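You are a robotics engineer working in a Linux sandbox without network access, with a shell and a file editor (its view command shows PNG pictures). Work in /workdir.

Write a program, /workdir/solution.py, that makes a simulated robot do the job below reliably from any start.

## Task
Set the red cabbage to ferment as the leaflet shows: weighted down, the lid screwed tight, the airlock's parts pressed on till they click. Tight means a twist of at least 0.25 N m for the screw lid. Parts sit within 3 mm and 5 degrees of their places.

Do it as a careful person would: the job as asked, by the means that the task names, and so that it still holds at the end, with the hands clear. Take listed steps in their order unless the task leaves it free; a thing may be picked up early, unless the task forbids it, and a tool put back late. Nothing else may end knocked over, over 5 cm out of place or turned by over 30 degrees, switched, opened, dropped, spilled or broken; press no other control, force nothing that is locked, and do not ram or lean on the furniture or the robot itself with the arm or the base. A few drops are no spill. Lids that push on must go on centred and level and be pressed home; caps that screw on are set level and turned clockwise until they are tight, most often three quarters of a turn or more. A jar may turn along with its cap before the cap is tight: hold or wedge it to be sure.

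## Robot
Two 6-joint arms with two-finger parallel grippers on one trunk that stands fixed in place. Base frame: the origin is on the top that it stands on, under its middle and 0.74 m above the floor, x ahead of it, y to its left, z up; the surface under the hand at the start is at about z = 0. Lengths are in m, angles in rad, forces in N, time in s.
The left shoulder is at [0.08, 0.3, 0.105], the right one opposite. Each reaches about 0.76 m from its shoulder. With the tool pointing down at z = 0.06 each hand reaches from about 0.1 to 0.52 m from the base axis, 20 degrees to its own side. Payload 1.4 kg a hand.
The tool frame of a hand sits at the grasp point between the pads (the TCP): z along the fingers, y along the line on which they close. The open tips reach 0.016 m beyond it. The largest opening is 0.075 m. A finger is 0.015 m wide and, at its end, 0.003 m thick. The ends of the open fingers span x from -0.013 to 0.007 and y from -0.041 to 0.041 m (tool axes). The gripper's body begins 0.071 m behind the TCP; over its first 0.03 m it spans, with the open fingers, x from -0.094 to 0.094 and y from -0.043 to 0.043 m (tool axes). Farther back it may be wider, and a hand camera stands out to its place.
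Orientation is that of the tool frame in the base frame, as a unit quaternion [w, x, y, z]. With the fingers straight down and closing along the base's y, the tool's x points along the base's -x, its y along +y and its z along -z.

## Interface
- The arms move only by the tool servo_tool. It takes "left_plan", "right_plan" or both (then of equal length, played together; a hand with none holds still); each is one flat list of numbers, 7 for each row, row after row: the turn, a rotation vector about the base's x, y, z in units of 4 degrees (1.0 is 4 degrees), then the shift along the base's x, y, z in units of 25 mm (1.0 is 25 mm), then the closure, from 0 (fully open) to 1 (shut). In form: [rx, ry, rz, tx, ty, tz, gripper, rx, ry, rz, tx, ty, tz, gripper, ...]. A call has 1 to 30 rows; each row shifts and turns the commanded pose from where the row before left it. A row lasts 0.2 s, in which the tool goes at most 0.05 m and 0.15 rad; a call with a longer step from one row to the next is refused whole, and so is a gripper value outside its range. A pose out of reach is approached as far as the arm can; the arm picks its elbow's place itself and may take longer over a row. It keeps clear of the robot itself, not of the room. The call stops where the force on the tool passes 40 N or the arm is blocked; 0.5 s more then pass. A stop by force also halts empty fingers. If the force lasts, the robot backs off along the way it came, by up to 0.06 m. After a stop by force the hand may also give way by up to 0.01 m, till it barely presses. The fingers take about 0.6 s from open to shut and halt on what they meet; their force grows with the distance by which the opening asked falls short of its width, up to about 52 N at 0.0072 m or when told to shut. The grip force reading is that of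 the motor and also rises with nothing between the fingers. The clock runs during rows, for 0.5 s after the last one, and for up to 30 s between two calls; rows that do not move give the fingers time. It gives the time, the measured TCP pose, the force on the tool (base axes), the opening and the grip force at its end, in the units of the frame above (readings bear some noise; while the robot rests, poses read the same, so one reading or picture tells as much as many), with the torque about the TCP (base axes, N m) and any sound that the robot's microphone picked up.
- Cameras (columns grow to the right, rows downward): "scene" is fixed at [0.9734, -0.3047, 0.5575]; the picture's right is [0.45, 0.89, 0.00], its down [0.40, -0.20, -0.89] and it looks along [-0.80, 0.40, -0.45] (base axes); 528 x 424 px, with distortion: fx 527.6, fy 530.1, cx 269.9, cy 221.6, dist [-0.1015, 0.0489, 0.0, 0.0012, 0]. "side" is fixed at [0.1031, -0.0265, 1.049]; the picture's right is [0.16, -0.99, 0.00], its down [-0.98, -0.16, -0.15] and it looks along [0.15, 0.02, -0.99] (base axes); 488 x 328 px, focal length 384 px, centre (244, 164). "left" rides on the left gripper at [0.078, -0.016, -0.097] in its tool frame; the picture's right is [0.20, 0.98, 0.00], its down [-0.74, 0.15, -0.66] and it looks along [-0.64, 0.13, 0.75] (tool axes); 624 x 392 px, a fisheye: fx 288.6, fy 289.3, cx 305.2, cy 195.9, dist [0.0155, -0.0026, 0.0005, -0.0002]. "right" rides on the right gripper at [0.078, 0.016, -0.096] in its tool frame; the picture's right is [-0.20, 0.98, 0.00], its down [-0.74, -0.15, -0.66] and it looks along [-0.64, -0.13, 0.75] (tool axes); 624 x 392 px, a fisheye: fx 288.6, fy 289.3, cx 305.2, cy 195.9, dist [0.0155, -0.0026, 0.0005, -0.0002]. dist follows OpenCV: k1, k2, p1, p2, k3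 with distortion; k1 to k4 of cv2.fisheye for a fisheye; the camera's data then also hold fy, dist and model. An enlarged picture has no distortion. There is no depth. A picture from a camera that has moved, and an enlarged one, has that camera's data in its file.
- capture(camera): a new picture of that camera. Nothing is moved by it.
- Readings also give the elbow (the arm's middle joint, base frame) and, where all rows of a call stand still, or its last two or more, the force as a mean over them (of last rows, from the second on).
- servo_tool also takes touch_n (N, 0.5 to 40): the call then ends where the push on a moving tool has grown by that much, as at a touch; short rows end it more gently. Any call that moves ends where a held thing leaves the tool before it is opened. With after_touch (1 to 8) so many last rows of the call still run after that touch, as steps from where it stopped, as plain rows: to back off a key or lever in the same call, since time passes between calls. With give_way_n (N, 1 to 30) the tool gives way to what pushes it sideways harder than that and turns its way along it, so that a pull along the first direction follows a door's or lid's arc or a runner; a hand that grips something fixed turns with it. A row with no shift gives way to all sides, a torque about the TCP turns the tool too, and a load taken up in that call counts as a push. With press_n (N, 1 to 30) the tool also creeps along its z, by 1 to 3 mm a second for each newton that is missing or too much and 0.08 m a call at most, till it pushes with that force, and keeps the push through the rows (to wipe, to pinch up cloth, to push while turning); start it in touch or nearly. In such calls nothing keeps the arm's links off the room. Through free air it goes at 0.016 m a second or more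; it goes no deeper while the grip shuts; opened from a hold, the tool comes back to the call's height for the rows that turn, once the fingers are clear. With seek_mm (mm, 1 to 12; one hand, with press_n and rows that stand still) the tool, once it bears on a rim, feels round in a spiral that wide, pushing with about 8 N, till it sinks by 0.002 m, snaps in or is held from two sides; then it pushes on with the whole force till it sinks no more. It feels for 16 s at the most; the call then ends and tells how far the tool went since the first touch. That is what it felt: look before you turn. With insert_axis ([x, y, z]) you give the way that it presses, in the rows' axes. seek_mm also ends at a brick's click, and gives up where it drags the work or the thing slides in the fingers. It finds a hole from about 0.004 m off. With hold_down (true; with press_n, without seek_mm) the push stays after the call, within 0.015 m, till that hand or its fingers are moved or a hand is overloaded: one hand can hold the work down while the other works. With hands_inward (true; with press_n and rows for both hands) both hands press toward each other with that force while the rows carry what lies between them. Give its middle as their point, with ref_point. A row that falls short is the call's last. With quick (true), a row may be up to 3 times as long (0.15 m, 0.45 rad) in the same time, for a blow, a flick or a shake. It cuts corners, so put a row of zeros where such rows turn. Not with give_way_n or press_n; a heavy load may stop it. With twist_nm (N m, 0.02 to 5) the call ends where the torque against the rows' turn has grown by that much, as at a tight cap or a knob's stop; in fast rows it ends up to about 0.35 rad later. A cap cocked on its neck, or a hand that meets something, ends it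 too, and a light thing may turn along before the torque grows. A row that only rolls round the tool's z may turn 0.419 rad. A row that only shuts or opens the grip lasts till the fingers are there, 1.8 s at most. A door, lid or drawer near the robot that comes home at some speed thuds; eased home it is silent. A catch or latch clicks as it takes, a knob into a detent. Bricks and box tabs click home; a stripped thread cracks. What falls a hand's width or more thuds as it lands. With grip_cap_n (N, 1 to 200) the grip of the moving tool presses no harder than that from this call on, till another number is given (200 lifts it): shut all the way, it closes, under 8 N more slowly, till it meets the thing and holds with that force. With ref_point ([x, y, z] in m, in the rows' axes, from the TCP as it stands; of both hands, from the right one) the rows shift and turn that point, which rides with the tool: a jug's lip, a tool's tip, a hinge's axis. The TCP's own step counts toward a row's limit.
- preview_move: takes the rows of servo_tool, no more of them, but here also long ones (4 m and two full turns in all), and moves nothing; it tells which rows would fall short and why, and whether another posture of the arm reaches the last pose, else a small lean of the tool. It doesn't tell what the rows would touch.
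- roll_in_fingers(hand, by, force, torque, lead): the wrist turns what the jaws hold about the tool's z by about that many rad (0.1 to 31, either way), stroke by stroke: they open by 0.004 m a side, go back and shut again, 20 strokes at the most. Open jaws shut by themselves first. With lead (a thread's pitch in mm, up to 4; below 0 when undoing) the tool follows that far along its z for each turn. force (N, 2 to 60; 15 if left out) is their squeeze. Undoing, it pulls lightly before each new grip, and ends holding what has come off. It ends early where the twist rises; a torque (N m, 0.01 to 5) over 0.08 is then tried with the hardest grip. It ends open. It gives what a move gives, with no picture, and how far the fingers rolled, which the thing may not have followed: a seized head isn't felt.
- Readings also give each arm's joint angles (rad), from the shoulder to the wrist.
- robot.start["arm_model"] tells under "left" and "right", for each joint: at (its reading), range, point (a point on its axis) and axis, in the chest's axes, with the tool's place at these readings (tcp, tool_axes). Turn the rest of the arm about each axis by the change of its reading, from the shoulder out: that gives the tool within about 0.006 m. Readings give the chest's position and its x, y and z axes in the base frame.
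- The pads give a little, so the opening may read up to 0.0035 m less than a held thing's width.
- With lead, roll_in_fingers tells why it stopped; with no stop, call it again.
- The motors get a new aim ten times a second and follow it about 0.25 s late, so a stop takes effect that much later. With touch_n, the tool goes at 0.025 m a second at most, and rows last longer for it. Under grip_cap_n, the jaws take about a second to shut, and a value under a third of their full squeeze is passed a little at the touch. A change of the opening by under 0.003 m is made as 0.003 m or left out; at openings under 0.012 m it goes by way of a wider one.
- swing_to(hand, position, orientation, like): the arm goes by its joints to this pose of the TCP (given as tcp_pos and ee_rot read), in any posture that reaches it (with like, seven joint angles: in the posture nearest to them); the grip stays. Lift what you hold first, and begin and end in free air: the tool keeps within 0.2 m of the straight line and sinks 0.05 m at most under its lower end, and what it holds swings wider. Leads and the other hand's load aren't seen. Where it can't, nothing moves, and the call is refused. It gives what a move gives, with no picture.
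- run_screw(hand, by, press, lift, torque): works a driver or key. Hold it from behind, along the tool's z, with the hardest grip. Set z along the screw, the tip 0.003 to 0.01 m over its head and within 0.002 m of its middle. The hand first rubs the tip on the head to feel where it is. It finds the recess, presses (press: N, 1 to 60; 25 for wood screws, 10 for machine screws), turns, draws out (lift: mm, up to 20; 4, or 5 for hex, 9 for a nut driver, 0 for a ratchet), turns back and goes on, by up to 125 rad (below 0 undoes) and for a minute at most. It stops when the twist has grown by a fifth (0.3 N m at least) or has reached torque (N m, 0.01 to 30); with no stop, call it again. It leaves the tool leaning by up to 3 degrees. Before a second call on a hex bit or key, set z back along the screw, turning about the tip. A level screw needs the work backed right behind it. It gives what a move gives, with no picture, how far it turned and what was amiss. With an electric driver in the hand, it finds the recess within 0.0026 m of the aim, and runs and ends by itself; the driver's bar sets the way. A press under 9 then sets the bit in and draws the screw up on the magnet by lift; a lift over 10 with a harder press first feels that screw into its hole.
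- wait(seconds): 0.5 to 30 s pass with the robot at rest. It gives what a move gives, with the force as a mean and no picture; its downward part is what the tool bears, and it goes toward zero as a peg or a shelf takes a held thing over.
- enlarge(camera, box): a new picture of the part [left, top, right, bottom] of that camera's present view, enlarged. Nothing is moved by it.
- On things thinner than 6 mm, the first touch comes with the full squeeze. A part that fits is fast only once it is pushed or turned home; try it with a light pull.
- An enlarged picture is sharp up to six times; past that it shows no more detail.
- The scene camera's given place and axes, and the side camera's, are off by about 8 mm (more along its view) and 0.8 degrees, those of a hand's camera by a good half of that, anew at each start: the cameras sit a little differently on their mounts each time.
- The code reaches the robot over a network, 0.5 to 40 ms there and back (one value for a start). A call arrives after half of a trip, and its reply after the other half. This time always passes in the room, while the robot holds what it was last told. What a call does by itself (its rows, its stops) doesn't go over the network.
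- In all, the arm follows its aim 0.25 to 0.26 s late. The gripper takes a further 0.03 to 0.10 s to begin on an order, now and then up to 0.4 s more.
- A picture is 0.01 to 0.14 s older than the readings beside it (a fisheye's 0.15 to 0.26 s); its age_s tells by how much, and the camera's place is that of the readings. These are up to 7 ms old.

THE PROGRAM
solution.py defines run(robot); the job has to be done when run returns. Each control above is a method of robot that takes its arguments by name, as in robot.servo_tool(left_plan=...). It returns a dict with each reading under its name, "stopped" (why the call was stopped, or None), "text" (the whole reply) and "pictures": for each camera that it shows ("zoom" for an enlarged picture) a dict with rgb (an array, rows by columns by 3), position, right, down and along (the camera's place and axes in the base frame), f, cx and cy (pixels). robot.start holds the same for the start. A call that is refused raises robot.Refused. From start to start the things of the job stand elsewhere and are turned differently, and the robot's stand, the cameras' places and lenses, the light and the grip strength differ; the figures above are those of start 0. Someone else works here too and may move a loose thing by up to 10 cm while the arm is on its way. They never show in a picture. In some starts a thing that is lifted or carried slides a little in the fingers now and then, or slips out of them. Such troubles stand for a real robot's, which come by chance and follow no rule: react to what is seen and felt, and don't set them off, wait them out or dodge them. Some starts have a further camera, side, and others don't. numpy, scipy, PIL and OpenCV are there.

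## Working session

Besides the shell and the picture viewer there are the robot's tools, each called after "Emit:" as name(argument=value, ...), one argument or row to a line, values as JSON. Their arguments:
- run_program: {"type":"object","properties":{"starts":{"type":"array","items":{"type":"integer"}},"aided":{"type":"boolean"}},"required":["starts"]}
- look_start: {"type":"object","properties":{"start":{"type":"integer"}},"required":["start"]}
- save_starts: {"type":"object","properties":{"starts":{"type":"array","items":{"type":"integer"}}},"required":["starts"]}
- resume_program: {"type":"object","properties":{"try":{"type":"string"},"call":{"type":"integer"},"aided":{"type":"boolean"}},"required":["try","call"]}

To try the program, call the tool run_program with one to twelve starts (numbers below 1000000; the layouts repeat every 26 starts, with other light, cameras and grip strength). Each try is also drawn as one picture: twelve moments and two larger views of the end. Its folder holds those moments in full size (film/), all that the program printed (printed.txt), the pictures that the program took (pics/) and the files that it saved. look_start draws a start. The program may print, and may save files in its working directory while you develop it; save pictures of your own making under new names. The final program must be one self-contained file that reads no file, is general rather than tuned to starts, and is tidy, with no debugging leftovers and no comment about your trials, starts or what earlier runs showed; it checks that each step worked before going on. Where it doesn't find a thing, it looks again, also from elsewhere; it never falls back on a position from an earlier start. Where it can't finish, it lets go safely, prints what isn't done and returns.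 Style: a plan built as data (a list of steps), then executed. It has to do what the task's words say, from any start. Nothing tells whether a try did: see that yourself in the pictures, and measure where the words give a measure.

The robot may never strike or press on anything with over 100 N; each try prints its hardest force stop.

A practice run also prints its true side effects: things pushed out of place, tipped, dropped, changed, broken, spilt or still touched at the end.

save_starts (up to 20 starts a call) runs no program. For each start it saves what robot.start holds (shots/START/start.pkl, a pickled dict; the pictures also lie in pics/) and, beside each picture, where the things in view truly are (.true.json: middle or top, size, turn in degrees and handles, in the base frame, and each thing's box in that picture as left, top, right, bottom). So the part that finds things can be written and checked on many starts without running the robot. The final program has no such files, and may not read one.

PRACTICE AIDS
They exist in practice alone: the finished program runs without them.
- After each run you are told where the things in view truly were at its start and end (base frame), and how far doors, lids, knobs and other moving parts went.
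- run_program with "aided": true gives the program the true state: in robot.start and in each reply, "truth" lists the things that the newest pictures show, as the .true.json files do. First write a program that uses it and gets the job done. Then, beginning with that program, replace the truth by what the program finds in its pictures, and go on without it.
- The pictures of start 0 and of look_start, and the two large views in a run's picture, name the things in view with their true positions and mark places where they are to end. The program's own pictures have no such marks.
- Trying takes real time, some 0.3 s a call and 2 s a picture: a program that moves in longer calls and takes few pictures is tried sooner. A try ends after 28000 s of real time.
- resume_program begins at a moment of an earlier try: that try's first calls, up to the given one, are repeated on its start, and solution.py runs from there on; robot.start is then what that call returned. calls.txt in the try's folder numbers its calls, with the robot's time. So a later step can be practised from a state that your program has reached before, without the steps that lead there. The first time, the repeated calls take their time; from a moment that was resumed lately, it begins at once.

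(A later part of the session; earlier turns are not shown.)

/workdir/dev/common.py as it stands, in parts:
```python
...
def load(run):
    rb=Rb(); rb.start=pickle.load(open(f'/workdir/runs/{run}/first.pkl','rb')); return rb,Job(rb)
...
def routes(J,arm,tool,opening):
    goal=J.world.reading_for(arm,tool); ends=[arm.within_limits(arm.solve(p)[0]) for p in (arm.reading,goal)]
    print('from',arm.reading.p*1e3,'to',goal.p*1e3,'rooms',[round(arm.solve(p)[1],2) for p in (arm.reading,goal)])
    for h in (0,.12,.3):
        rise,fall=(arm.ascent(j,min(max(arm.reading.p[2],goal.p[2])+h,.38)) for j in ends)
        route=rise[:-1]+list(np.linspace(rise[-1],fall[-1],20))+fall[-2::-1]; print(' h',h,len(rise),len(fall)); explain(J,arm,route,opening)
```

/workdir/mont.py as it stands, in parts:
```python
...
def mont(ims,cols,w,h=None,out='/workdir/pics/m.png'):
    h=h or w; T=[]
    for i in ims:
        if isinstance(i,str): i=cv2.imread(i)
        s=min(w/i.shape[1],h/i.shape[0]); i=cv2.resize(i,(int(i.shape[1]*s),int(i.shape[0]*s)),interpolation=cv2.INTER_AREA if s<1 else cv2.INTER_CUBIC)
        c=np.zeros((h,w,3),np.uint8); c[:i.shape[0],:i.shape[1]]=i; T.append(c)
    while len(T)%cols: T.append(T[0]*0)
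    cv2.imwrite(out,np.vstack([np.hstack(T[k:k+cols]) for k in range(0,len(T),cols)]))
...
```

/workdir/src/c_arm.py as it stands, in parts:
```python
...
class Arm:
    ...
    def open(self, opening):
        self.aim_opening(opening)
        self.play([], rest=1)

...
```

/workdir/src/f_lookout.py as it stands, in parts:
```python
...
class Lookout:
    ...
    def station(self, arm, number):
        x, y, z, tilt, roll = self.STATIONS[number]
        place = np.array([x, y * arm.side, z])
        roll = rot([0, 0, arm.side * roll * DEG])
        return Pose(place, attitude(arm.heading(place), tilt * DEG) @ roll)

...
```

View /workdir/pics/m.png

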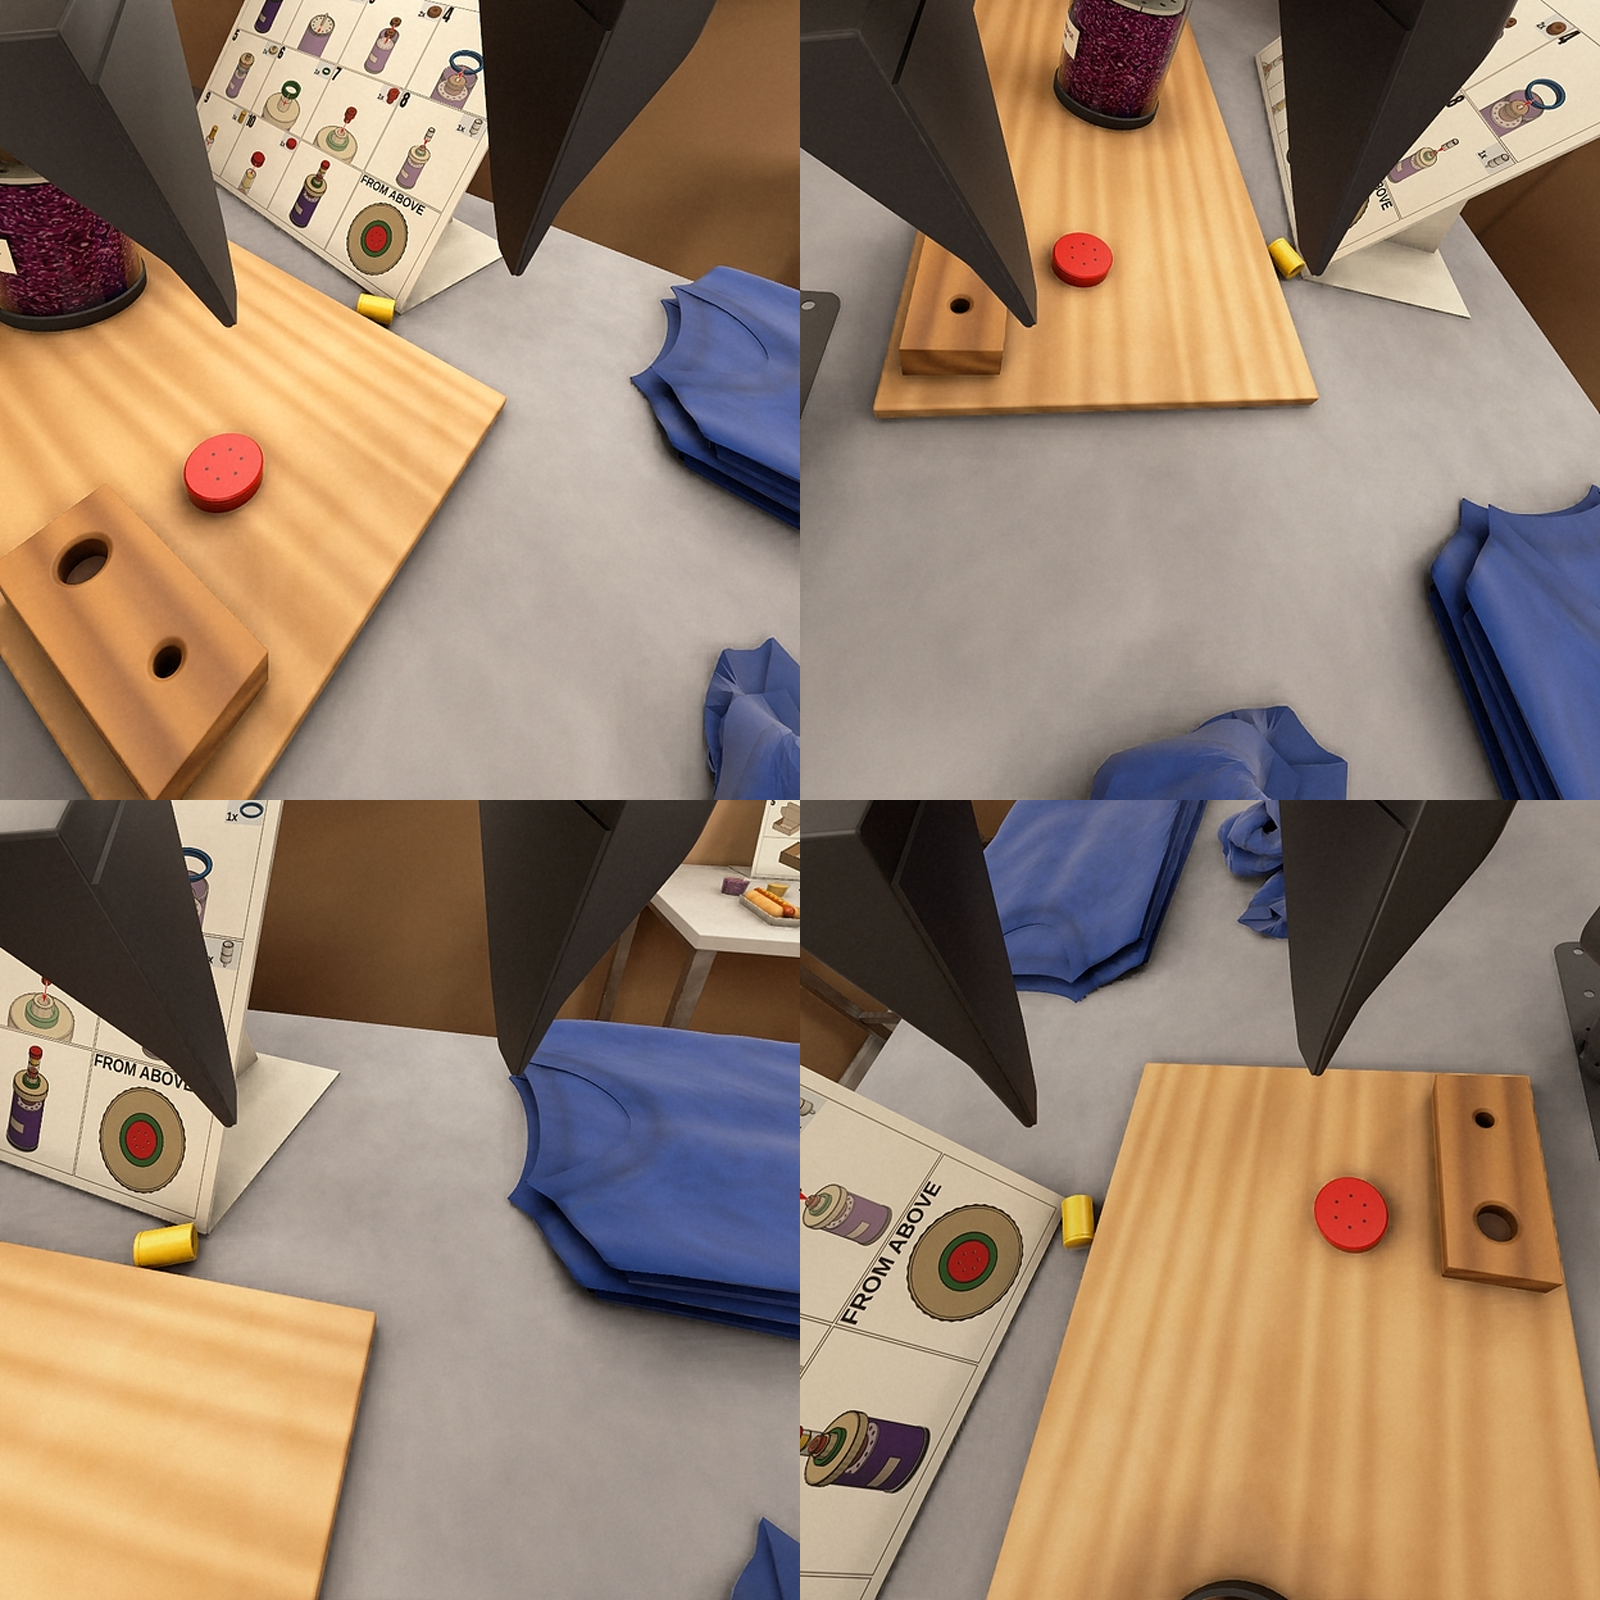

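```bash
cd /workdir; cat > /tmp/c.py <<'E'
import pickle,cv2,numpy as np
ims=[]
for n,(x,y) in ((466,(165,445)),(452,(278,420)),(433,(376,308)),(439,(486,256))):
    im=pickle.load(open(f'/workdir/runs/025_start29/pic_{n}.pkl','rb'))[3]['rgb'][::-1,::-1,::-1]; s=im.shape[0]/800; print(im.shape)
    x,y=int(x*s),int(y*s); ims.append(cv2.resize(im[y-50:y+50,x-50:x+50],(400,400),interpolation=cv2.INTER_CUBIC))
cv2.imwrite('pics/m.png',np.hstack(ims))
T=pickle.load(open(f'/workdir/runs/025_start29/pic_452.pkl','rb'))[4]
for t in T: print(t)
E
python3 /tmp/c.py | cut -c1-250
```

```text
(624, 624, 3)
(624, 624, 3)
(624, 624, 3)
(624, 624, 3)
{'name': 'red cabbage jar', 'centre': [0.258, 0.045, 0.092], 'size': [0.104, 0.104, 0.16], 'yaw': -88.0, 'tilt': 0, 'foot_top_z': [0.012, 0.172]}
{'name': 'press plate', 'centre': [0.257, 0.044, 0.146], 'size': [0.089, 0.089, 0.043], 'yaw': -143.0, 'tilt': 0, 'foot_top_z': [0.124, 0.167]}
{'name': 'stoneware weight', 'centre': [0.258, 0.044, 0.151], 'size': [0.052, 0.052, 0.015], 'yaw': -133.0, 'tilt': 0, 'foot_top_z': [0.144, 0.159]}
{'name': 'stoneware weight', 'centre': [0.257, 0.043, 0.136], 'size': [0.052, 0.052, 0.015], 'yaw': -156.0, 'tilt': 0, 'foot_top_z': [0.129, 0.144]}
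{'name': 'silicone gasket', 'centre': [0.258, 0.046, 0.17], 'size': [0.099, 0.099, 0.01], 'yaw': -119.0, 'tilt': 0, 'foot_top_z': [0.165, 0.175]}
{'name': 'month ring', 'centre': [0.259, 0.045, 0.184], 'size': [0.056, 0.056, 0.01], 'yaw': 99.0, 'tilt': 0, 'foot_top_z': [0.179, 0.189]}
{'name': 'airlock float', 'centre': [0.41, -0.142, 0.01], 'size': [0.021, 0.021, 0.031], 'yaw': -155.0, 'tilt': 90, 'foot_top_z': [-0.004, 0.025]}
{'name': 'screw lid', 'centre': [0.258, 0.045, 0.181], 'size': [0.111, 0.111, 0.044], 'yaw': -173.0, 'tilt': 0, 'foot_top_z': [0.159, 0.203]}
{'name': 'rubber bung', 'centre': [0.258, 0.045, 0.202], 'size': [0.026, 0.026, 0.026], 'yaw': -1.0, 'tilt': 0, 'foot_top_z': [0.189, 0.215]}
{'name': 'airlock cup', 'centre': [0.258, 0.046, 0.231], 'size': [0.034, 0.034, 0.073], 'yaw': -25.0, 'tilt': 0, 'foot_top_z': [0.194, 0.267]}
{'name': 'airlock cap', 'centre': [0.23, -0.172, 0.018], 'size': [0.041, 0.041, 0.012], 'yaw': -89.0, 'tilt': 0, 'foot_top_z': [0.012, 0.024]}
{'name': 'airlock block', 'centre': [0.159, -0.202, 0.026], 'size': [0.11, 0.048, 0.028], 'yaw': -89.0, 'tilt': 0, 'foot_top_z': [0.012, 0.04]}
{'name': 'beech work board', 'centre': [0.258, 0.015, 0.006], 'size': [0.58, 0.27, 0.012], 'yaw': -89.0, 'tilt': 0, 'foot_top_z': [0.0, 0.012]}
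{'name': 'cabbage leaflet', 'centre': [0.553, 0.035, 0.133], 'size': [0.42, 0.193, 0.265], 'yaw': -99.0, 'tilt': 0, 'foot_top_z': [0.0, 0.265]}
{'name': 'blue t-shirt', 'centre': [0.249, -0.528, 0.044], 'corners': [[0.178, -0.619, 0.003], [0.397, -0.593, 0.007], [0.35, -0.444, 0.002], [0.174, -0.465, 0.061]], 'top_z': 0.144, 'own_corners': [[0.258, -0.622, 0.003], [0.231, -0.518, 0.002], [0.
```

View /workdir/pics/m.png

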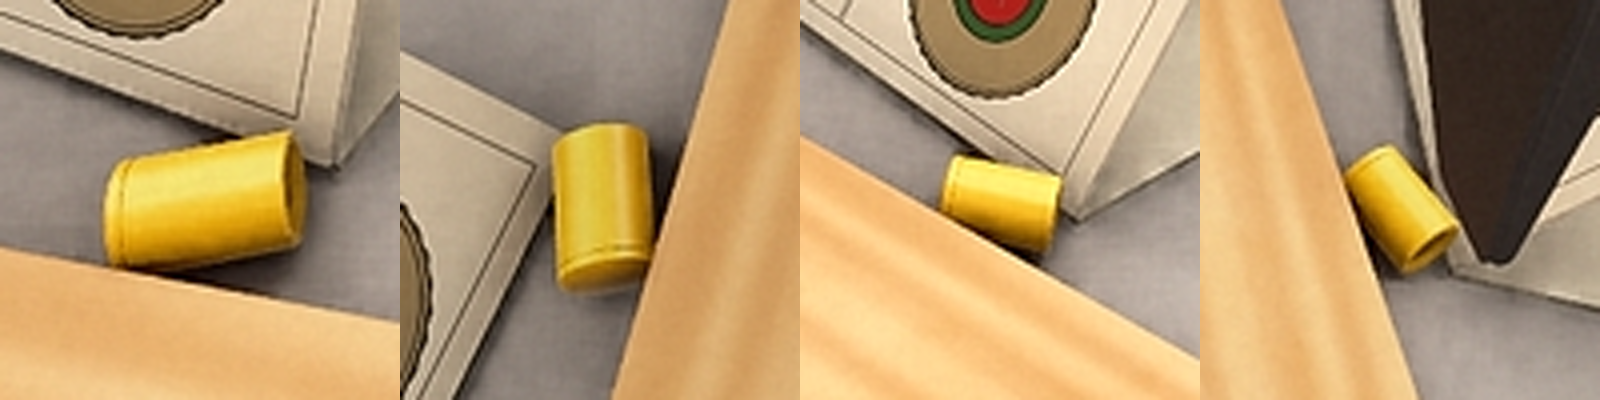

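```bash
cd /workdir; head -c 2500 runs/025_start38/printed.txt | cut -c1-260; cat dev/s7.py; cat > dev/s10.py <<'E'
from common import *
rb,J=load('025_start38'); arm=J.world.arms[0]
print(arm.joints, arm.low, arm.high)
routes(J,arm,J.lookout.station(arm,0),.075)
E
cd dev; OMP_NUM_THREADS=1 python3 s10.py
```

```text
== carry_out after #0 plate cpu 0
  #1 preview_move every row is in reach None
  #2 t3/3 l n27 d[-179.6  -36.4   89.3] r[ 12.1 -21.2 -47.3] -> [539.  245.9 227.1] w75.0/0 F[-13.9 -15.6  -5.5] T[0.68, -1.38, 0.16]  stopped in row 8 (left hand): the arm was blocked; the commanded pose is now the measured one ['the left forearm leant on som
!! SETBACK in carry_out stopped in row 8 (left hand): the arm was blocked; the commanded pose is now the measured one
Setback with the plate: stopped in row 8 (left hand): the arm was blocked; the commanded pose is now the measured one
== carry_out after #2 plate cpu 0
  #3 preview_move every row is in reach None
  #4 t4/4 l n29 d[-319.    14.1  -17.1] r[ 25.7   4.  -45.4] -> [560.4 226.1 207.7] w75.0/0 F[-1.9 -2.4 -6.7] T[0.07, 0.2, -0.02]  stopped in row 1 (left hand): the arm was blocked; the commanded pose is now the measured one ['the left forearm leant on somethi
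!! SETBACK in carry_out stopped in row 1 (left hand): the arm was blocked; the commanded pose is now the measured one
Setback with the plate: stopped in row 1 (left hand): the arm was blocked; the commanded pose is now the measured one
== carry_out after #4 plate cpu 0
  #5 preview_move every row is in reach None
  #6 t10/10 l n30 d[-340.4   33.9    2.3] r[ 28.9   2.9 -45.8] -> [228.1 259.  218.8] w75.0/0 F[1.3 0.4 0.5] T[-0.08, 0.0, -0.01]   ['the left forearm leant on something, up to 12 N', 'head pan, tilt: [-0.016, 1.031]', 'hardest press of base, trunk or arm so f
    @7 fingers True [-2.1 -2.9  5.3]
    @8 l gasket ok s0.89 x7 tw[ 2.3  1.1 -0.4][-1.7  0.7  4.1] at[188.5 161.1  12. ] lean[0. 0.] err[ 0.5  1.1 -0.2] truetilt 0 yaw -86.0
    @9 l lid MISS s0.16 x14 tw[-3.  -3.1  5.9][ 1.1 -1.2  1.3] at[267.5  45.   12. ] lean[0. 0.] err[-88.5 244.   -0.1] truetilt 0 yaw -86.0
    @10 l plate ok s0.90 x0 tw[-0.  -0.4 -1.6][-0.   0.1  0.1] at[339.1 165.4  12. ] lean[0. 0.] err[ 2.1 -3.6 -0.6] truetilt 0 yaw -86.0
    @11 l weight 1 ok s0.94 x1 tw[ 1.1  0.6 -1.5][ 0.2 -0.1  0.1] at[267.6 270.8
from common import *
def test(tag,J,a,tool,op):
    t0=time.time()
    try:
        r=J.pilot.route(a,J.world.reading_for(a,tool),op); print(tag,'ok',len(r),'%.1fs'%(time.time()-t0)); explain(J,a,r,op); print(np.array([a.links(q)[-1].p*1e3 for q in r[::5]]).astype(int).tolist())
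    except Setback as e: print(tag,e,'%.1fs'%(time.time()-t0))
J=at_state('019_start8',303); P=J.world.parts; a=P['bung'].holder; test('8',J,a,J.tool_for(P['bung'],P['lid'],66),a.opening)
J=at_state('019_start22',7); a=J.world.arms[1]; test('22',J,a,J.lookout.station(a,0),.075)
for run,n in (('019_start12',265),('019_start3',261)):
    J=at_state(run,n); P=J.world.parts; g=P['ring'].grasp; test(run,J,g.arm,P['ring'].pose@g.taking+32*MM*UP,.074)
[0.  0.4 1.3 1.4 1.6 0. ] [-2.6 -1.5  0.3 -1.5  0.  -2.1] [3.  2.1 3.1 1.5 3.1 2.1]
from [399.6 296.4 120.7] to [220. 260. 210.] rooms [np.float64(0.1), np.float64(0.04)]
 h 0 6 1
    self [99 58 58] at 24 / 25
    fingers vs [   0.    0. 2000.   12.] [ 95  95 177] at 0 / 25
    fingers vs [ 59.9 300.   52.  135. ] [280 107 107] at 24 / 25
    hand vs [ 59.9 300.   52.  135. ] [202 129 129] at 24 / 25
    forearm vs [ 59.9 300.   52.  135. ] [179 164 164] at 24 / 25
 h 0.12 17 7
    self [99 58 58] at 41 / 42
    fingers vs [   0.    0. 2000.   12.] [ 95  95 177] at 0 / 42
    fingers vs [ 59.9 300.   52.  135. ] [280 107 107] at 41 / 42
    hand vs [ 59.9 300.   52.  135. ] [202 129 129] at 41 / 42
    forearm vs [ 59.9 300.   52.  135. ] [179 164 164] at 41 / 42
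 h 0.3 20 8
    self [99 58 58] at 45 / 46
    fingers vs [   0.    0. 2000.   12.] [ 95  95 177] at 0 / 46
    fingers vs [ 59.9 300.   52.  135. ] [280 107 107] at 45 / 46
    hand vs [ 59.9 300.   52.  135. ] [202 129 129] at 45 / 46
    forearm vs [ 59.9 300.   52.  135. ] [179 164 164] at 45 / 46
```

```bash
cd /workdir; cat > /tmp/c.py <<'E'
import pickle,numpy as np
np.set_printoptions(precision=2,suppress=True,linewidth=200)
C=pickle.load(open('runs/025_start38/calls.pkl','rb')); S=pickle.load(open('runs/025_start38/first.pkl','rb'))
print(S['left_tcp_pos'],S['left_joint angles'],S['left_elbow'],S['left_wrist_force'])
for n,name,k,r in C[:6]:
    if name=='servo_tool':
        rows=np.reshape(k['left_plan'],(-1,7)); print((np.cumsum(rows[:12,3:6],0)*25).round().astype(int).tolist()); print((np.cumsum(rows[:12,:3],0)*4).round().astype(int).tolist()); print('\n'.join(l for l in r['text'].split('\n') if not l.startswith(('right','chest'))))
E
python3 /tmp/c.py; ls runs/025_start38/film | head -20; cat runs/025_start38/calls.txt | head -8 | cut -c1-200
```

```text
[0.3996, 0.2964, 0.1207] [0.005, 0.431, 0.0, 1.316, 1.388, 1.564, 0.012] [0.1901, 0.2989, 0.3451] [-0.3, -0.2, -0.9]
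[[0, 0, 8], [-1, 0, 24], [22, 0, 44], [47, 0, 67], [73, 0, 91], [72, -1, 91], [67, -4, 94], [60, -8, 97], [50, -13, 102], [37, -19, 107], [22, -25, 112], [5, -31, 117]]
[[0, 0, 0], [0, 0, 0], [0, -6, 0], [0, -12, 0], [0, -19, 0], [0, -19, 0], [0, -19, -1], [1, -19, -3], [1, -19, -5], [2, -19, -7], [2, -19, -10], [3, -19, -13]]
clock: 2.6
left_tcp_pos: [0.539, 0.2459, 0.2271]
left_ee_rot: [0.258, -0.015, 0.962, -0.085]
left_wrist_force: [-13.9, -15.6, -5.5]
left_torque: [0.68, -1.38, 0.16]
left_width: 0.075
left_finger_force: 0.0
left_joint angles: [0.058, 0.733, 0.0, 0.424, 1.447, 1.443, 0.124]
left_elbow: [0.2559, 0.289, 0.3009]
left joints allow a turn about the tool's z of: [2.094, -1.92]
the left forearm leant on something, up to 98 N
head pan, tilt: [-0.016, 1.031]
hardest press of base, trunk or arm so far: 60 N
stops so far: 1
stopped in row 8 (left hand): the arm was blocked; the commanded pose is now the measured one
[[-1, 0, 1], [-4, -2, 3], [-10, -4, 6], [-17, -6, 9], [-27, -9, 14], [-39, -12, 19], [-53, -15, 25], [-69, -18, 30], [-87, -20, 35], [-106, -22, 39], [-127, -23, 41], [-148, -23, 43]]
[[0, 0, 0], [0, 0, -1], [1, 0, -2], [2, 0, -3], [2, 0, -4], [4, 1, -6], [5, 1, -8], [6, 1, -10], [7, 1, -13], [9, 1, -15], [10, 2, -18], [12, 2, -21]]
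clock: 3.8
left_tcp_pos: [0.5604, 0.2261, 0.2077]
left_ee_rot: [0.258, -0.023, 0.959, -0.116]
left_wrist_force: [-1.9, -2.4, -6.7]
left_torque: [0.07, 0.2, -0.02]
left_width: 0.075
left_finger_force: 0.1
left_joint angles: [0.075, 0.948, 0.002, 0.106, 1.536, 1.398, 0.173]
left_elbow: [0.294, 0.2821, 0.259]
left joints allow a turn about the tool's z of: [0.524, -0.175]
the left forearm leant on something, up to 110 N
head pan, tilt: [-0.016, 1.031]
hardest press of base, trunk or arm so far: 103 N
stops so far: 2
stopped in row 1 (left hand): the arm was blocked; the commanded pose is now the measured one
[[-1, 0, 1], [-2, 0, 2], [-5, -1, 4], [-10, -3, 7], [-16, -4, 11], [-25, -7, 16], [-36, -9, 21], [-49, -11, 27], [-63, -13, 33], [-80, -15, 38], [-98, -16, 43], [-117, -16, 47]]
[[0, 0, 0], [0, 0, 0], [0, 0, -1], [1, 0, -1], [2, 0, -2], [2, 0, -4], [3, 0, -5], [5, 1, -7], [6, 1, -9], [7, 1, -11], [9, 1, -13], [11, 1, -16]]
clock: 10.4
left_tcp_pos: [0.2281, 0.259, 0.2188]
left_ee_rot: [0.19, 0.406, 0.894, 0.016]
left_wrist_force: [1.3, 0.4, 0.5]
left_mean force: [1.25, 0.47, 1.47]
left_torque: [-0.08, 0.0, -0.01]
left_width: 0.075
left_finger_force: 0.2
left_joint angles: [0.368, -0.494, 0.0, 1.817, 1.435, 1.581, -0.487]
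left_elbow: [-0.0381, 0.338, 0.337]
left joints allow a turn about the tool's z of: [1.571, -2.967]
the left forearm leant on something, up to 12 N
head pan, tilt: [-0.016, 1.031]
hardest press of base, trunk or arm so far: 103 N
stops so far: 2
00_0s.png
01_32s.png
02_63s.png
03_87s.png
04_119s.png
05_158s.png
06_213s.png
07_268s.png
08_338s.png
09_417s.png
10_545s.png
11_651s.png
1 0.1 s preview_move
2 2.6 s servo_tool
3 3.2 s preview_move
4 3.8 s servo_tool
5 3.8 s preview_move
6 10.4 s servo_tool
7 10.4 s enlarge
8 10.7 s enlarge
```

```bash
cd /workdir; cat mont.py; python3 -c "
from mont import mont
mont(['runs/025_start38/film/00_0s.png','runs/025_start38/film/01_32s.png','shots/38/pics/000_scene.png','shots/38/pics/000_left.png'],2,700)"; ls shots/38/pics; python3 -c "
import json,glob
seen=set()
for f in glob.glob('shots/38/pics/*.true.json'):
    d=json.load(open(f)); d=d if isinstance(d,list) else d.get('things',d)
    for t in d:
        if t['name'] not in seen: seen.add(t['name']); print(t['name'],t.get('centre'),t.get('size'),t.get('yaw'))
"
```

```text
import cv2,numpy as np,sys
def mont(ims,cols,w,h=None,out='/workdir/pics/m.png'):
    h=h or w; T=[]
    for i in ims:
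        if isinstance(i,str): i=cv2.imread(i)
        s=min(w/i.shape[1],h/i.shape[0]); i=cv2.resize(i,(int(i.shape[1]*s),int(i.shape[0]*s)),interpolation=cv2.INTER_AREA if s<1 else cv2.INTER_CUBIC)
        c=np.zeros((h,w,3),np.uint8); c[:i.shape[0],:i.shape[1]]=i; T.append(c)
    while len(T)%cols: T.append(T[0]*0)
    cv2.imwrite(out,np.vstack([np.hstack(T[k:k+cols]) for k in range(0,len(T),cols)]))
if __name__=='__main__':
    w=sys.argv[2].split('x'); mont(sys.argv[3:],int(sys.argv[1]),*map(int,w))
000_left.json
000_left.png
000_left.true.json
000_right.json
000_right.png
000_right.true.json
000_scene.json
000_scene.png
000_scene.true.json
000_side.json
000_side.png
000_side.true.json
red cabbage jar [0.27, 0.05, 0.092] [0.104, 0.104, 0.16] -86.0
press plate [0.337, 0.169, 0.034] [0.089, 0.089, 0.043] -86.0
stoneware weight [0.347, 0.278, 0.02] [0.052, 0.052, 0.015] -86.0
silicone gasket [0.188, 0.16, 0.017] [0.099, 0.099, 0.01] -86.0
month ring [0.171, 0.269, 0.017] [0.056, 0.056, 0.01] -86.0
airlock float [0.264, -0.251, 0.028] [0.021, 0.021, 0.031] -86.0
screw lid [0.356, -0.199, 0.034] [0.111, 0.111, 0.044] -86.0
rubber bung [0.181, -0.181, 0.039] [0.026, 0.026, 0.026] -86.0
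airlock cup [0.184, -0.237, 0.056] [0.034, 0.034, 0.073] -86.0
airlock cap [0.254, -0.171, 0.018] [0.041, 0.041, 0.012] -86.0
airlock block [0.183, -0.211, 0.026] [0.11, 0.048, 0.028] -86.0
blue t-shirt [0.249, -0.528, 0.044] None None
cabbage leaflet [0.579, -0.069, 0.133] [0.42, 0.193, 0.265] -88.0
folded blue t-shirt [0.567, -0.511, 0.009] [0.286, 0.372, 0.02] -1.0
```

View /workdir/pics/m.png

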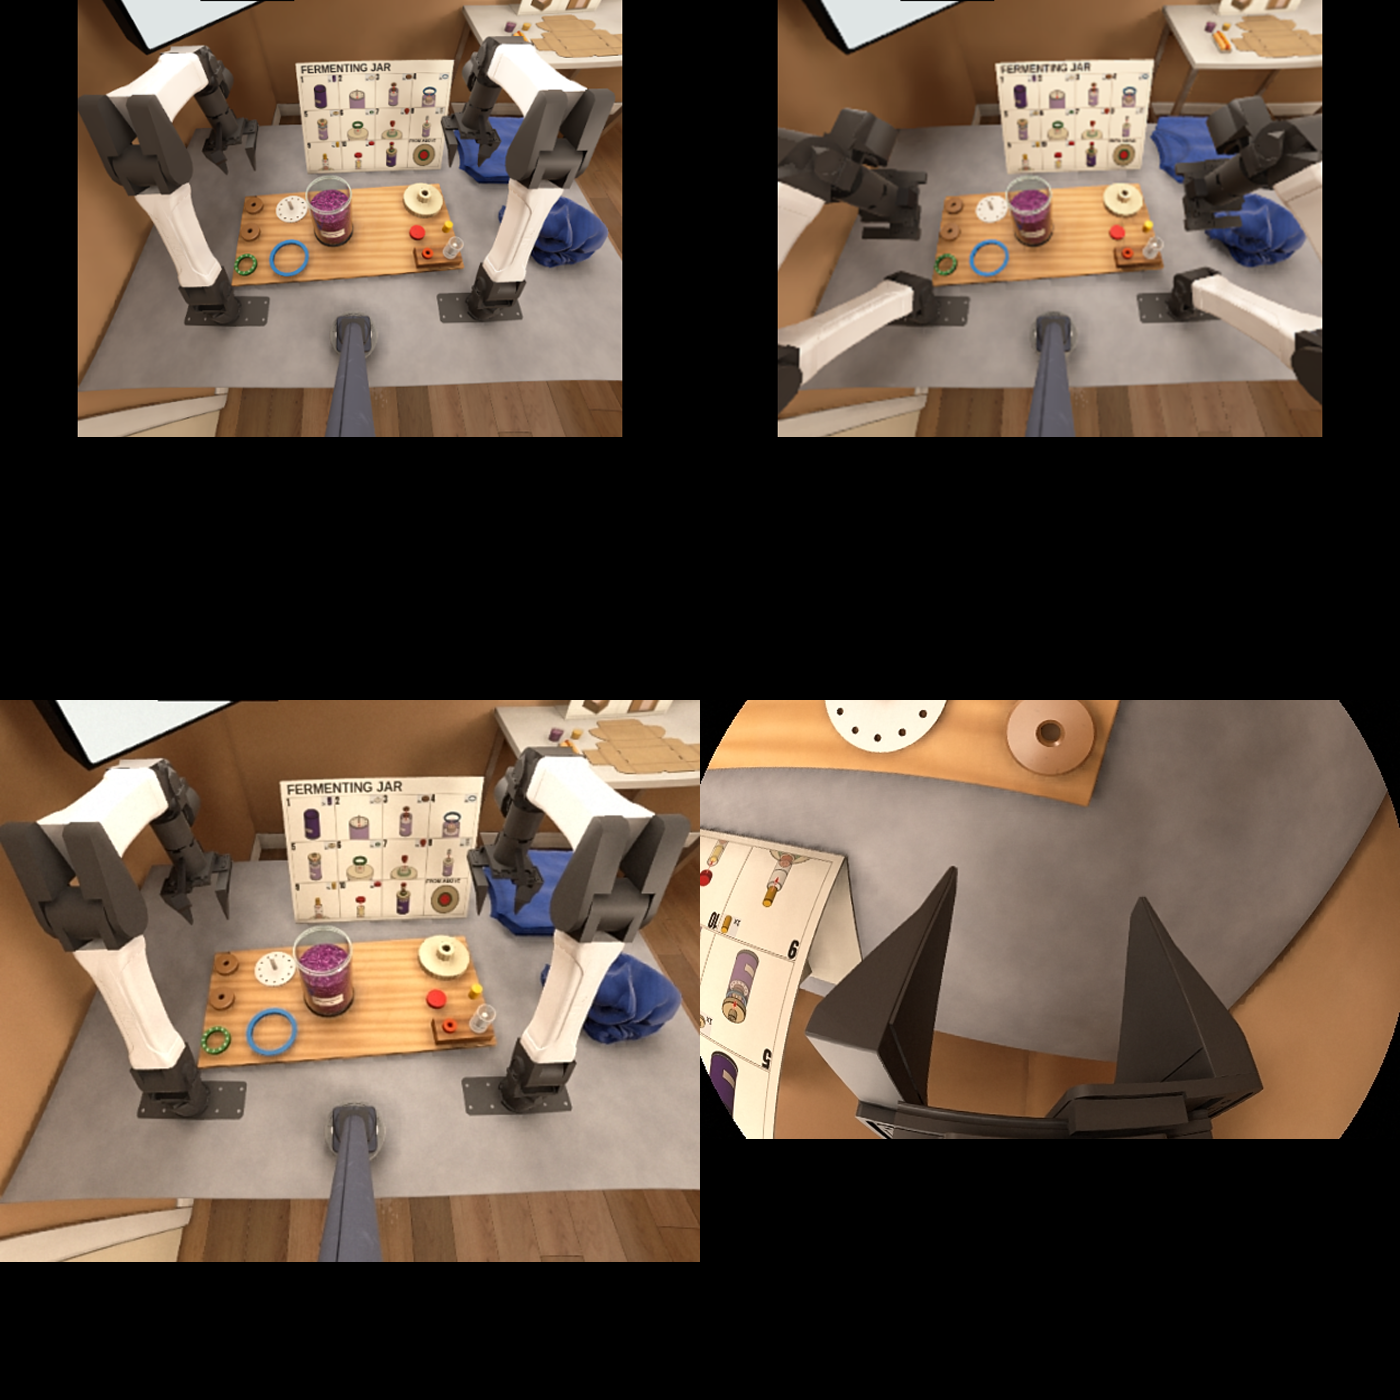

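```bash
cd /workdir; python3 -c "
import json,os
for s in range(40):
    c=json.load(open(f'shots/{s}/pics/000_scene.json')); d=f'shots/{s}/pics/000_side.json'
    print(s,[round(v,2) for v in c['position']], [round(v,2) for v in json.load(open(d))['position']] if os.path.exists(d) else '', end=' | ' if s%2==0 else '\n')
from mont import mont
mont([f'shots/{s}/pics/000_scene.png' for s in range(20)],5,330,250)"
```

```text
0 [0.97, -0.3, 0.56] [0.1, -0.03, 1.05] | 1 [-0.07, 0.0, 1.01] [0.57, -0.09, 1.01]
2 [-0.57, -1.34, 0.49] [-0.15, -0.09, 1.36] | 3 [0.9, -0.27, 0.55] [0.01, -0.07, 1.03]
4 [0.33, -1.16, 0.44] [0.1, -0.04, 1.05] | 5 [0.18, -0.81, 0.41] [-0.06, 0.06, 1.0]
6 [-0.08, -0.01, 0.63] [0.3, -0.05, 1.07] | 7 [0.98, -0.23, 0.54] [0.02, -0.03, 1.03]
8 [0.25, -0.82, 0.41] [-0.07, -0.16, 1.01] | 9 [0.94, 0.46, 0.47] [-0.1, -0.08, 1.35]
10 [0.18, -0.81, 0.48] [-0.04, 0.02, 1.04] | 11 [0.18, -0.82, 0.4] [-0.17, -0.36, 0.89]
12 [0.34, -1.16, 0.43] [0.06, 0.04, 1.04] | 13 [0.36, -0.8, 0.4] [0.12, 0.05, 1.05]
14 [0.03, 0.06, 1.05] [0.42, -0.86, 1.03] | 15 [0.48, -1.06, 0.68] [0.01, 0.06, 1.03]
16 [0.19, -1.14, 0.5] [0.04, 0.03, 1.04] | 17 [0.43, -0.79, 0.4] [0.05, -0.12, 1.04]
18 [0.13, -0.82, 0.34] [-0.04, 0.11, 1.01] | 19 [0.95, -0.25, 0.55] [-0.05, -0.06, 1.03]
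20 [0.97, -0.32, 0.55] [-0.05, -0.07, 0.99] | 21 [0.25, -1.16, 0.48] [0.08, -0.07, 1.04]
22 [-0.08, 0.01, 0.62] [0.34, -0.0, 1.06] | 23 [0.96, -0.28, 0.57] [-0.05, 0.05, 1.03]
24 [0.38, -1.11, 0.6] [0.09, -0.12, 1.04] | 25 [0.35, -0.8, 0.37] [-0.08, -0.0, 0.98]
26 [0.24, -0.8, 0.44] [0.07, 0.01, 1.04] | 27 [1.0, -0.25, 0.56] [-0.02, -0.17, 1.01]
28 [0.08, -1.48, 0.8] [0.04, 0.04, 1.05] | 29 [0.42, -0.78, 0.34] [-0.11, 0.02, 0.99]
30 [0.2, -1.48, 0.77] [0.11, -0.03, 1.06] | 31 [0.36, -0.77, 0.52] [-0.01, 0.02, 1.02]
32 [0.39, -1.12, 0.6] [0.02, 0.0, 1.05] | 33 [1.17, -1.17, 0.75] [0.1, 0.06, 1.04]
34 [0.13, -0.83, 0.35] [0.04, 0.05, 1.06] | 35 [-0.58, -1.28, 0.6] [0.08, 0.09, 1.04]
36 [0.2, -0.79, 0.52] [-0.02, 0.05, 1.05] | 37 [0.33, -0.8, 0.47] [0.05, -0.01, 1.06]
38 [-0.09, -0.0, 0.62] [0.31, 0.01, 1.05] | 39 [0.36, -0.78, 0.46] [0.11, 0.06, 1.05]
```

View /workdir/pics/m.png

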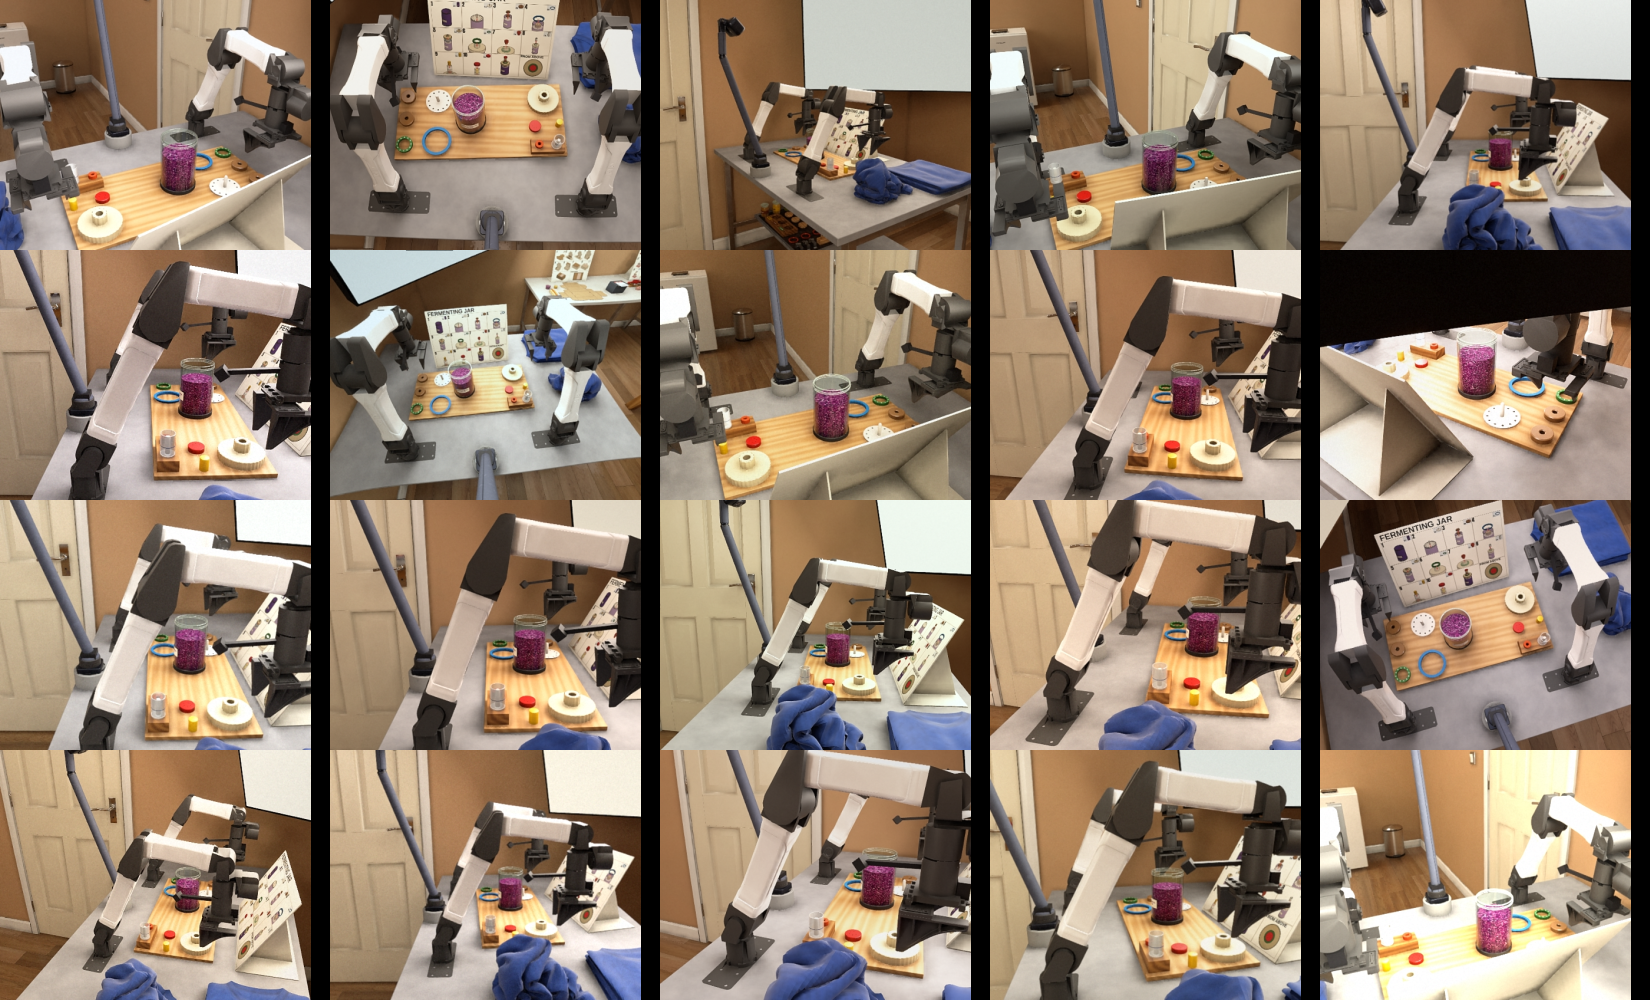

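```bash
cd /workdir; cat > /tmp/c.py <<'E'
import json,glob,cv2,numpy as np
from mont import mont
ims=[]
for s in (2,4,6,12,15,38,35,33):
    im=cv2.imread(f'shots/{s}/pics/000_scene.png'); print(s,im.shape, json.load(open(f'shots/{s}/pics/000_scene.json')).get('model'))
    for x in range(0,im.shape[1],100): cv2.line(im,(x,0),(x,8),(0,255,0))
    ims.append(im)
mont(ims,4,420,320)
P=set()
for s in range(40):
    for f in glob.glob(f'shots/{s}/pics/*.true.json'):
        d=json.load(open(f)); d=d if isinstance(d,list) else d.get('things',d)
        for t in d:
            if not any(k in t['name'] for k in ('airlock','jar','plate','weight','gasket','ring','lid','bung','board','leaflet')): P.add((t['name'],tuple(t['centre'])))
print(sorted(P)[:40])
E
PYTHONPATH=. python3 /tmp/c.py
```

```text
Traceback (most recent call last):
  File "/tmp/c.py", line 1, in <module>
    import json,glob,cv2,numpy as np
ModuleNotFoundError: No module named 'cv2'
```

View /workdir/pics/m.png

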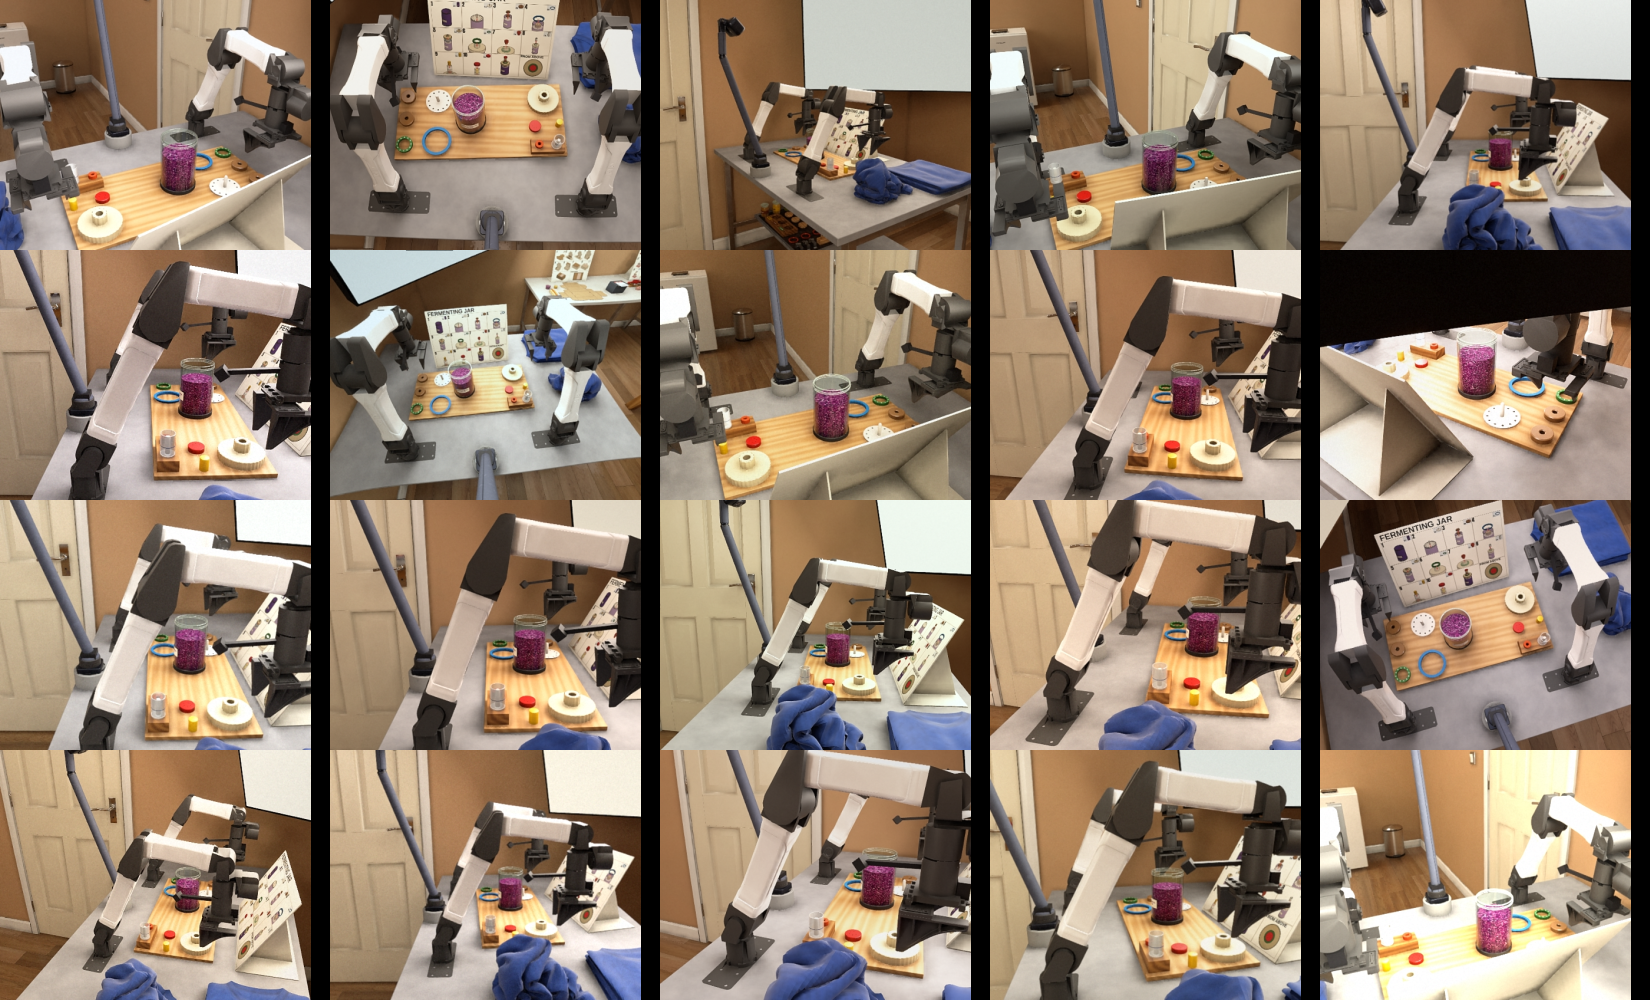

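```bash
cd /workdir; cp /tmp/c.py c_tmp.py; python3 c_tmp.py && rm c_tmp.py
```

```text
2 (424, 528, 3) radial
4 (424, 528, 3) radial
6 (424, 528, 3) radial
12 (424, 528, 3) radial
15 (424, 528, 3) radial
38 (424, 528, 3) radial
35 (424, 528, 3) radial
33 (424, 528, 3) radial
[('blue t-shirt', (0.249, -0.528, 0.044)), ('blue t-shirt', (0.299, -0.528, 0.044)), ('blue t-shirt', (0.299, -0.478, 0.044)), ('blue t-shirt', (0.299, -0.428, 0.044)), ('folded blue t-shirt', (0.567, -0.511, 0.009)), ('folded blue t-shirt', (0.572, -0.528, 0.029)), ('folded blue t-shirt', (0.617, -0.511, 0.009)), ('folded blue t-shirt', (0.617, -0.461, 0.009)), ('folded blue t-shirt', (0.617, -0.411, 0.009)), ('folded blue t-shirt', (0.622, -0.528, 0.029)), ('folded blue t-shirt', (0.622, -0.478, 0.029)), ('folded blue t-shirt', (0.622, -0.428, 0.029))]
```

View /workdir/pics/m.png

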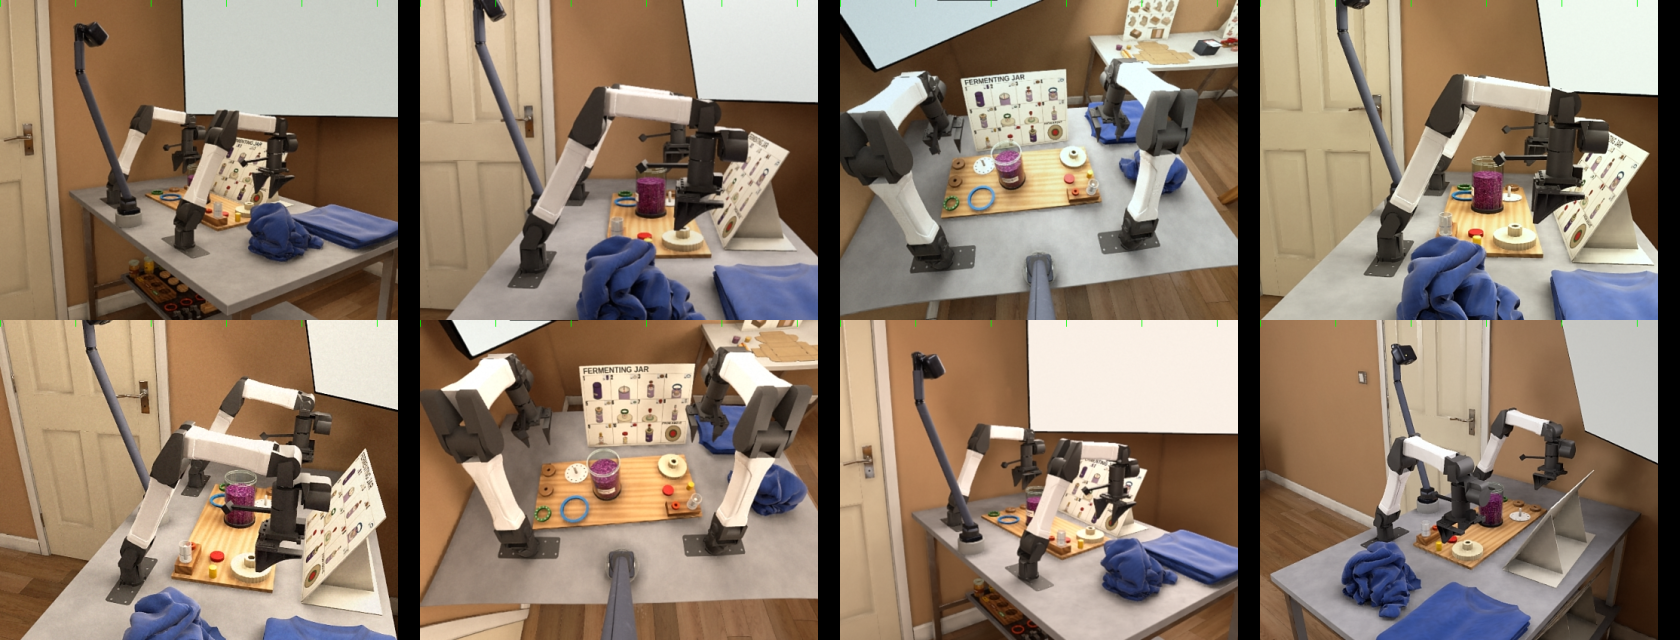

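```bash
cd /workdir; ls; cat shots/2/pics/000_scene.json | head -c 700
```

```text
an1.py
an2.py
build.sh
dev
kin.py
lg.sh
mont.py
pics
pv.py
runs
shots
sm.sh
solution.py
src
src_v1
src_v2
start0
tl.sh
tr.py
{"position": [-0.5749, -1.3389, 0.4912], "right": [0.8274, -0.5616, 0.0], "down": [-0.0993, -0.1463, -0.9842], "along": [0.5527, 0.8144, -0.1768], "f": 527.6, "cx": 269.9, "cy": 221.6, "fy": 530.1, "dist": [-0.1015, 0.0489, 0.0, 0.0012, 0], "model": "radial", "age_s": 0.026}
```

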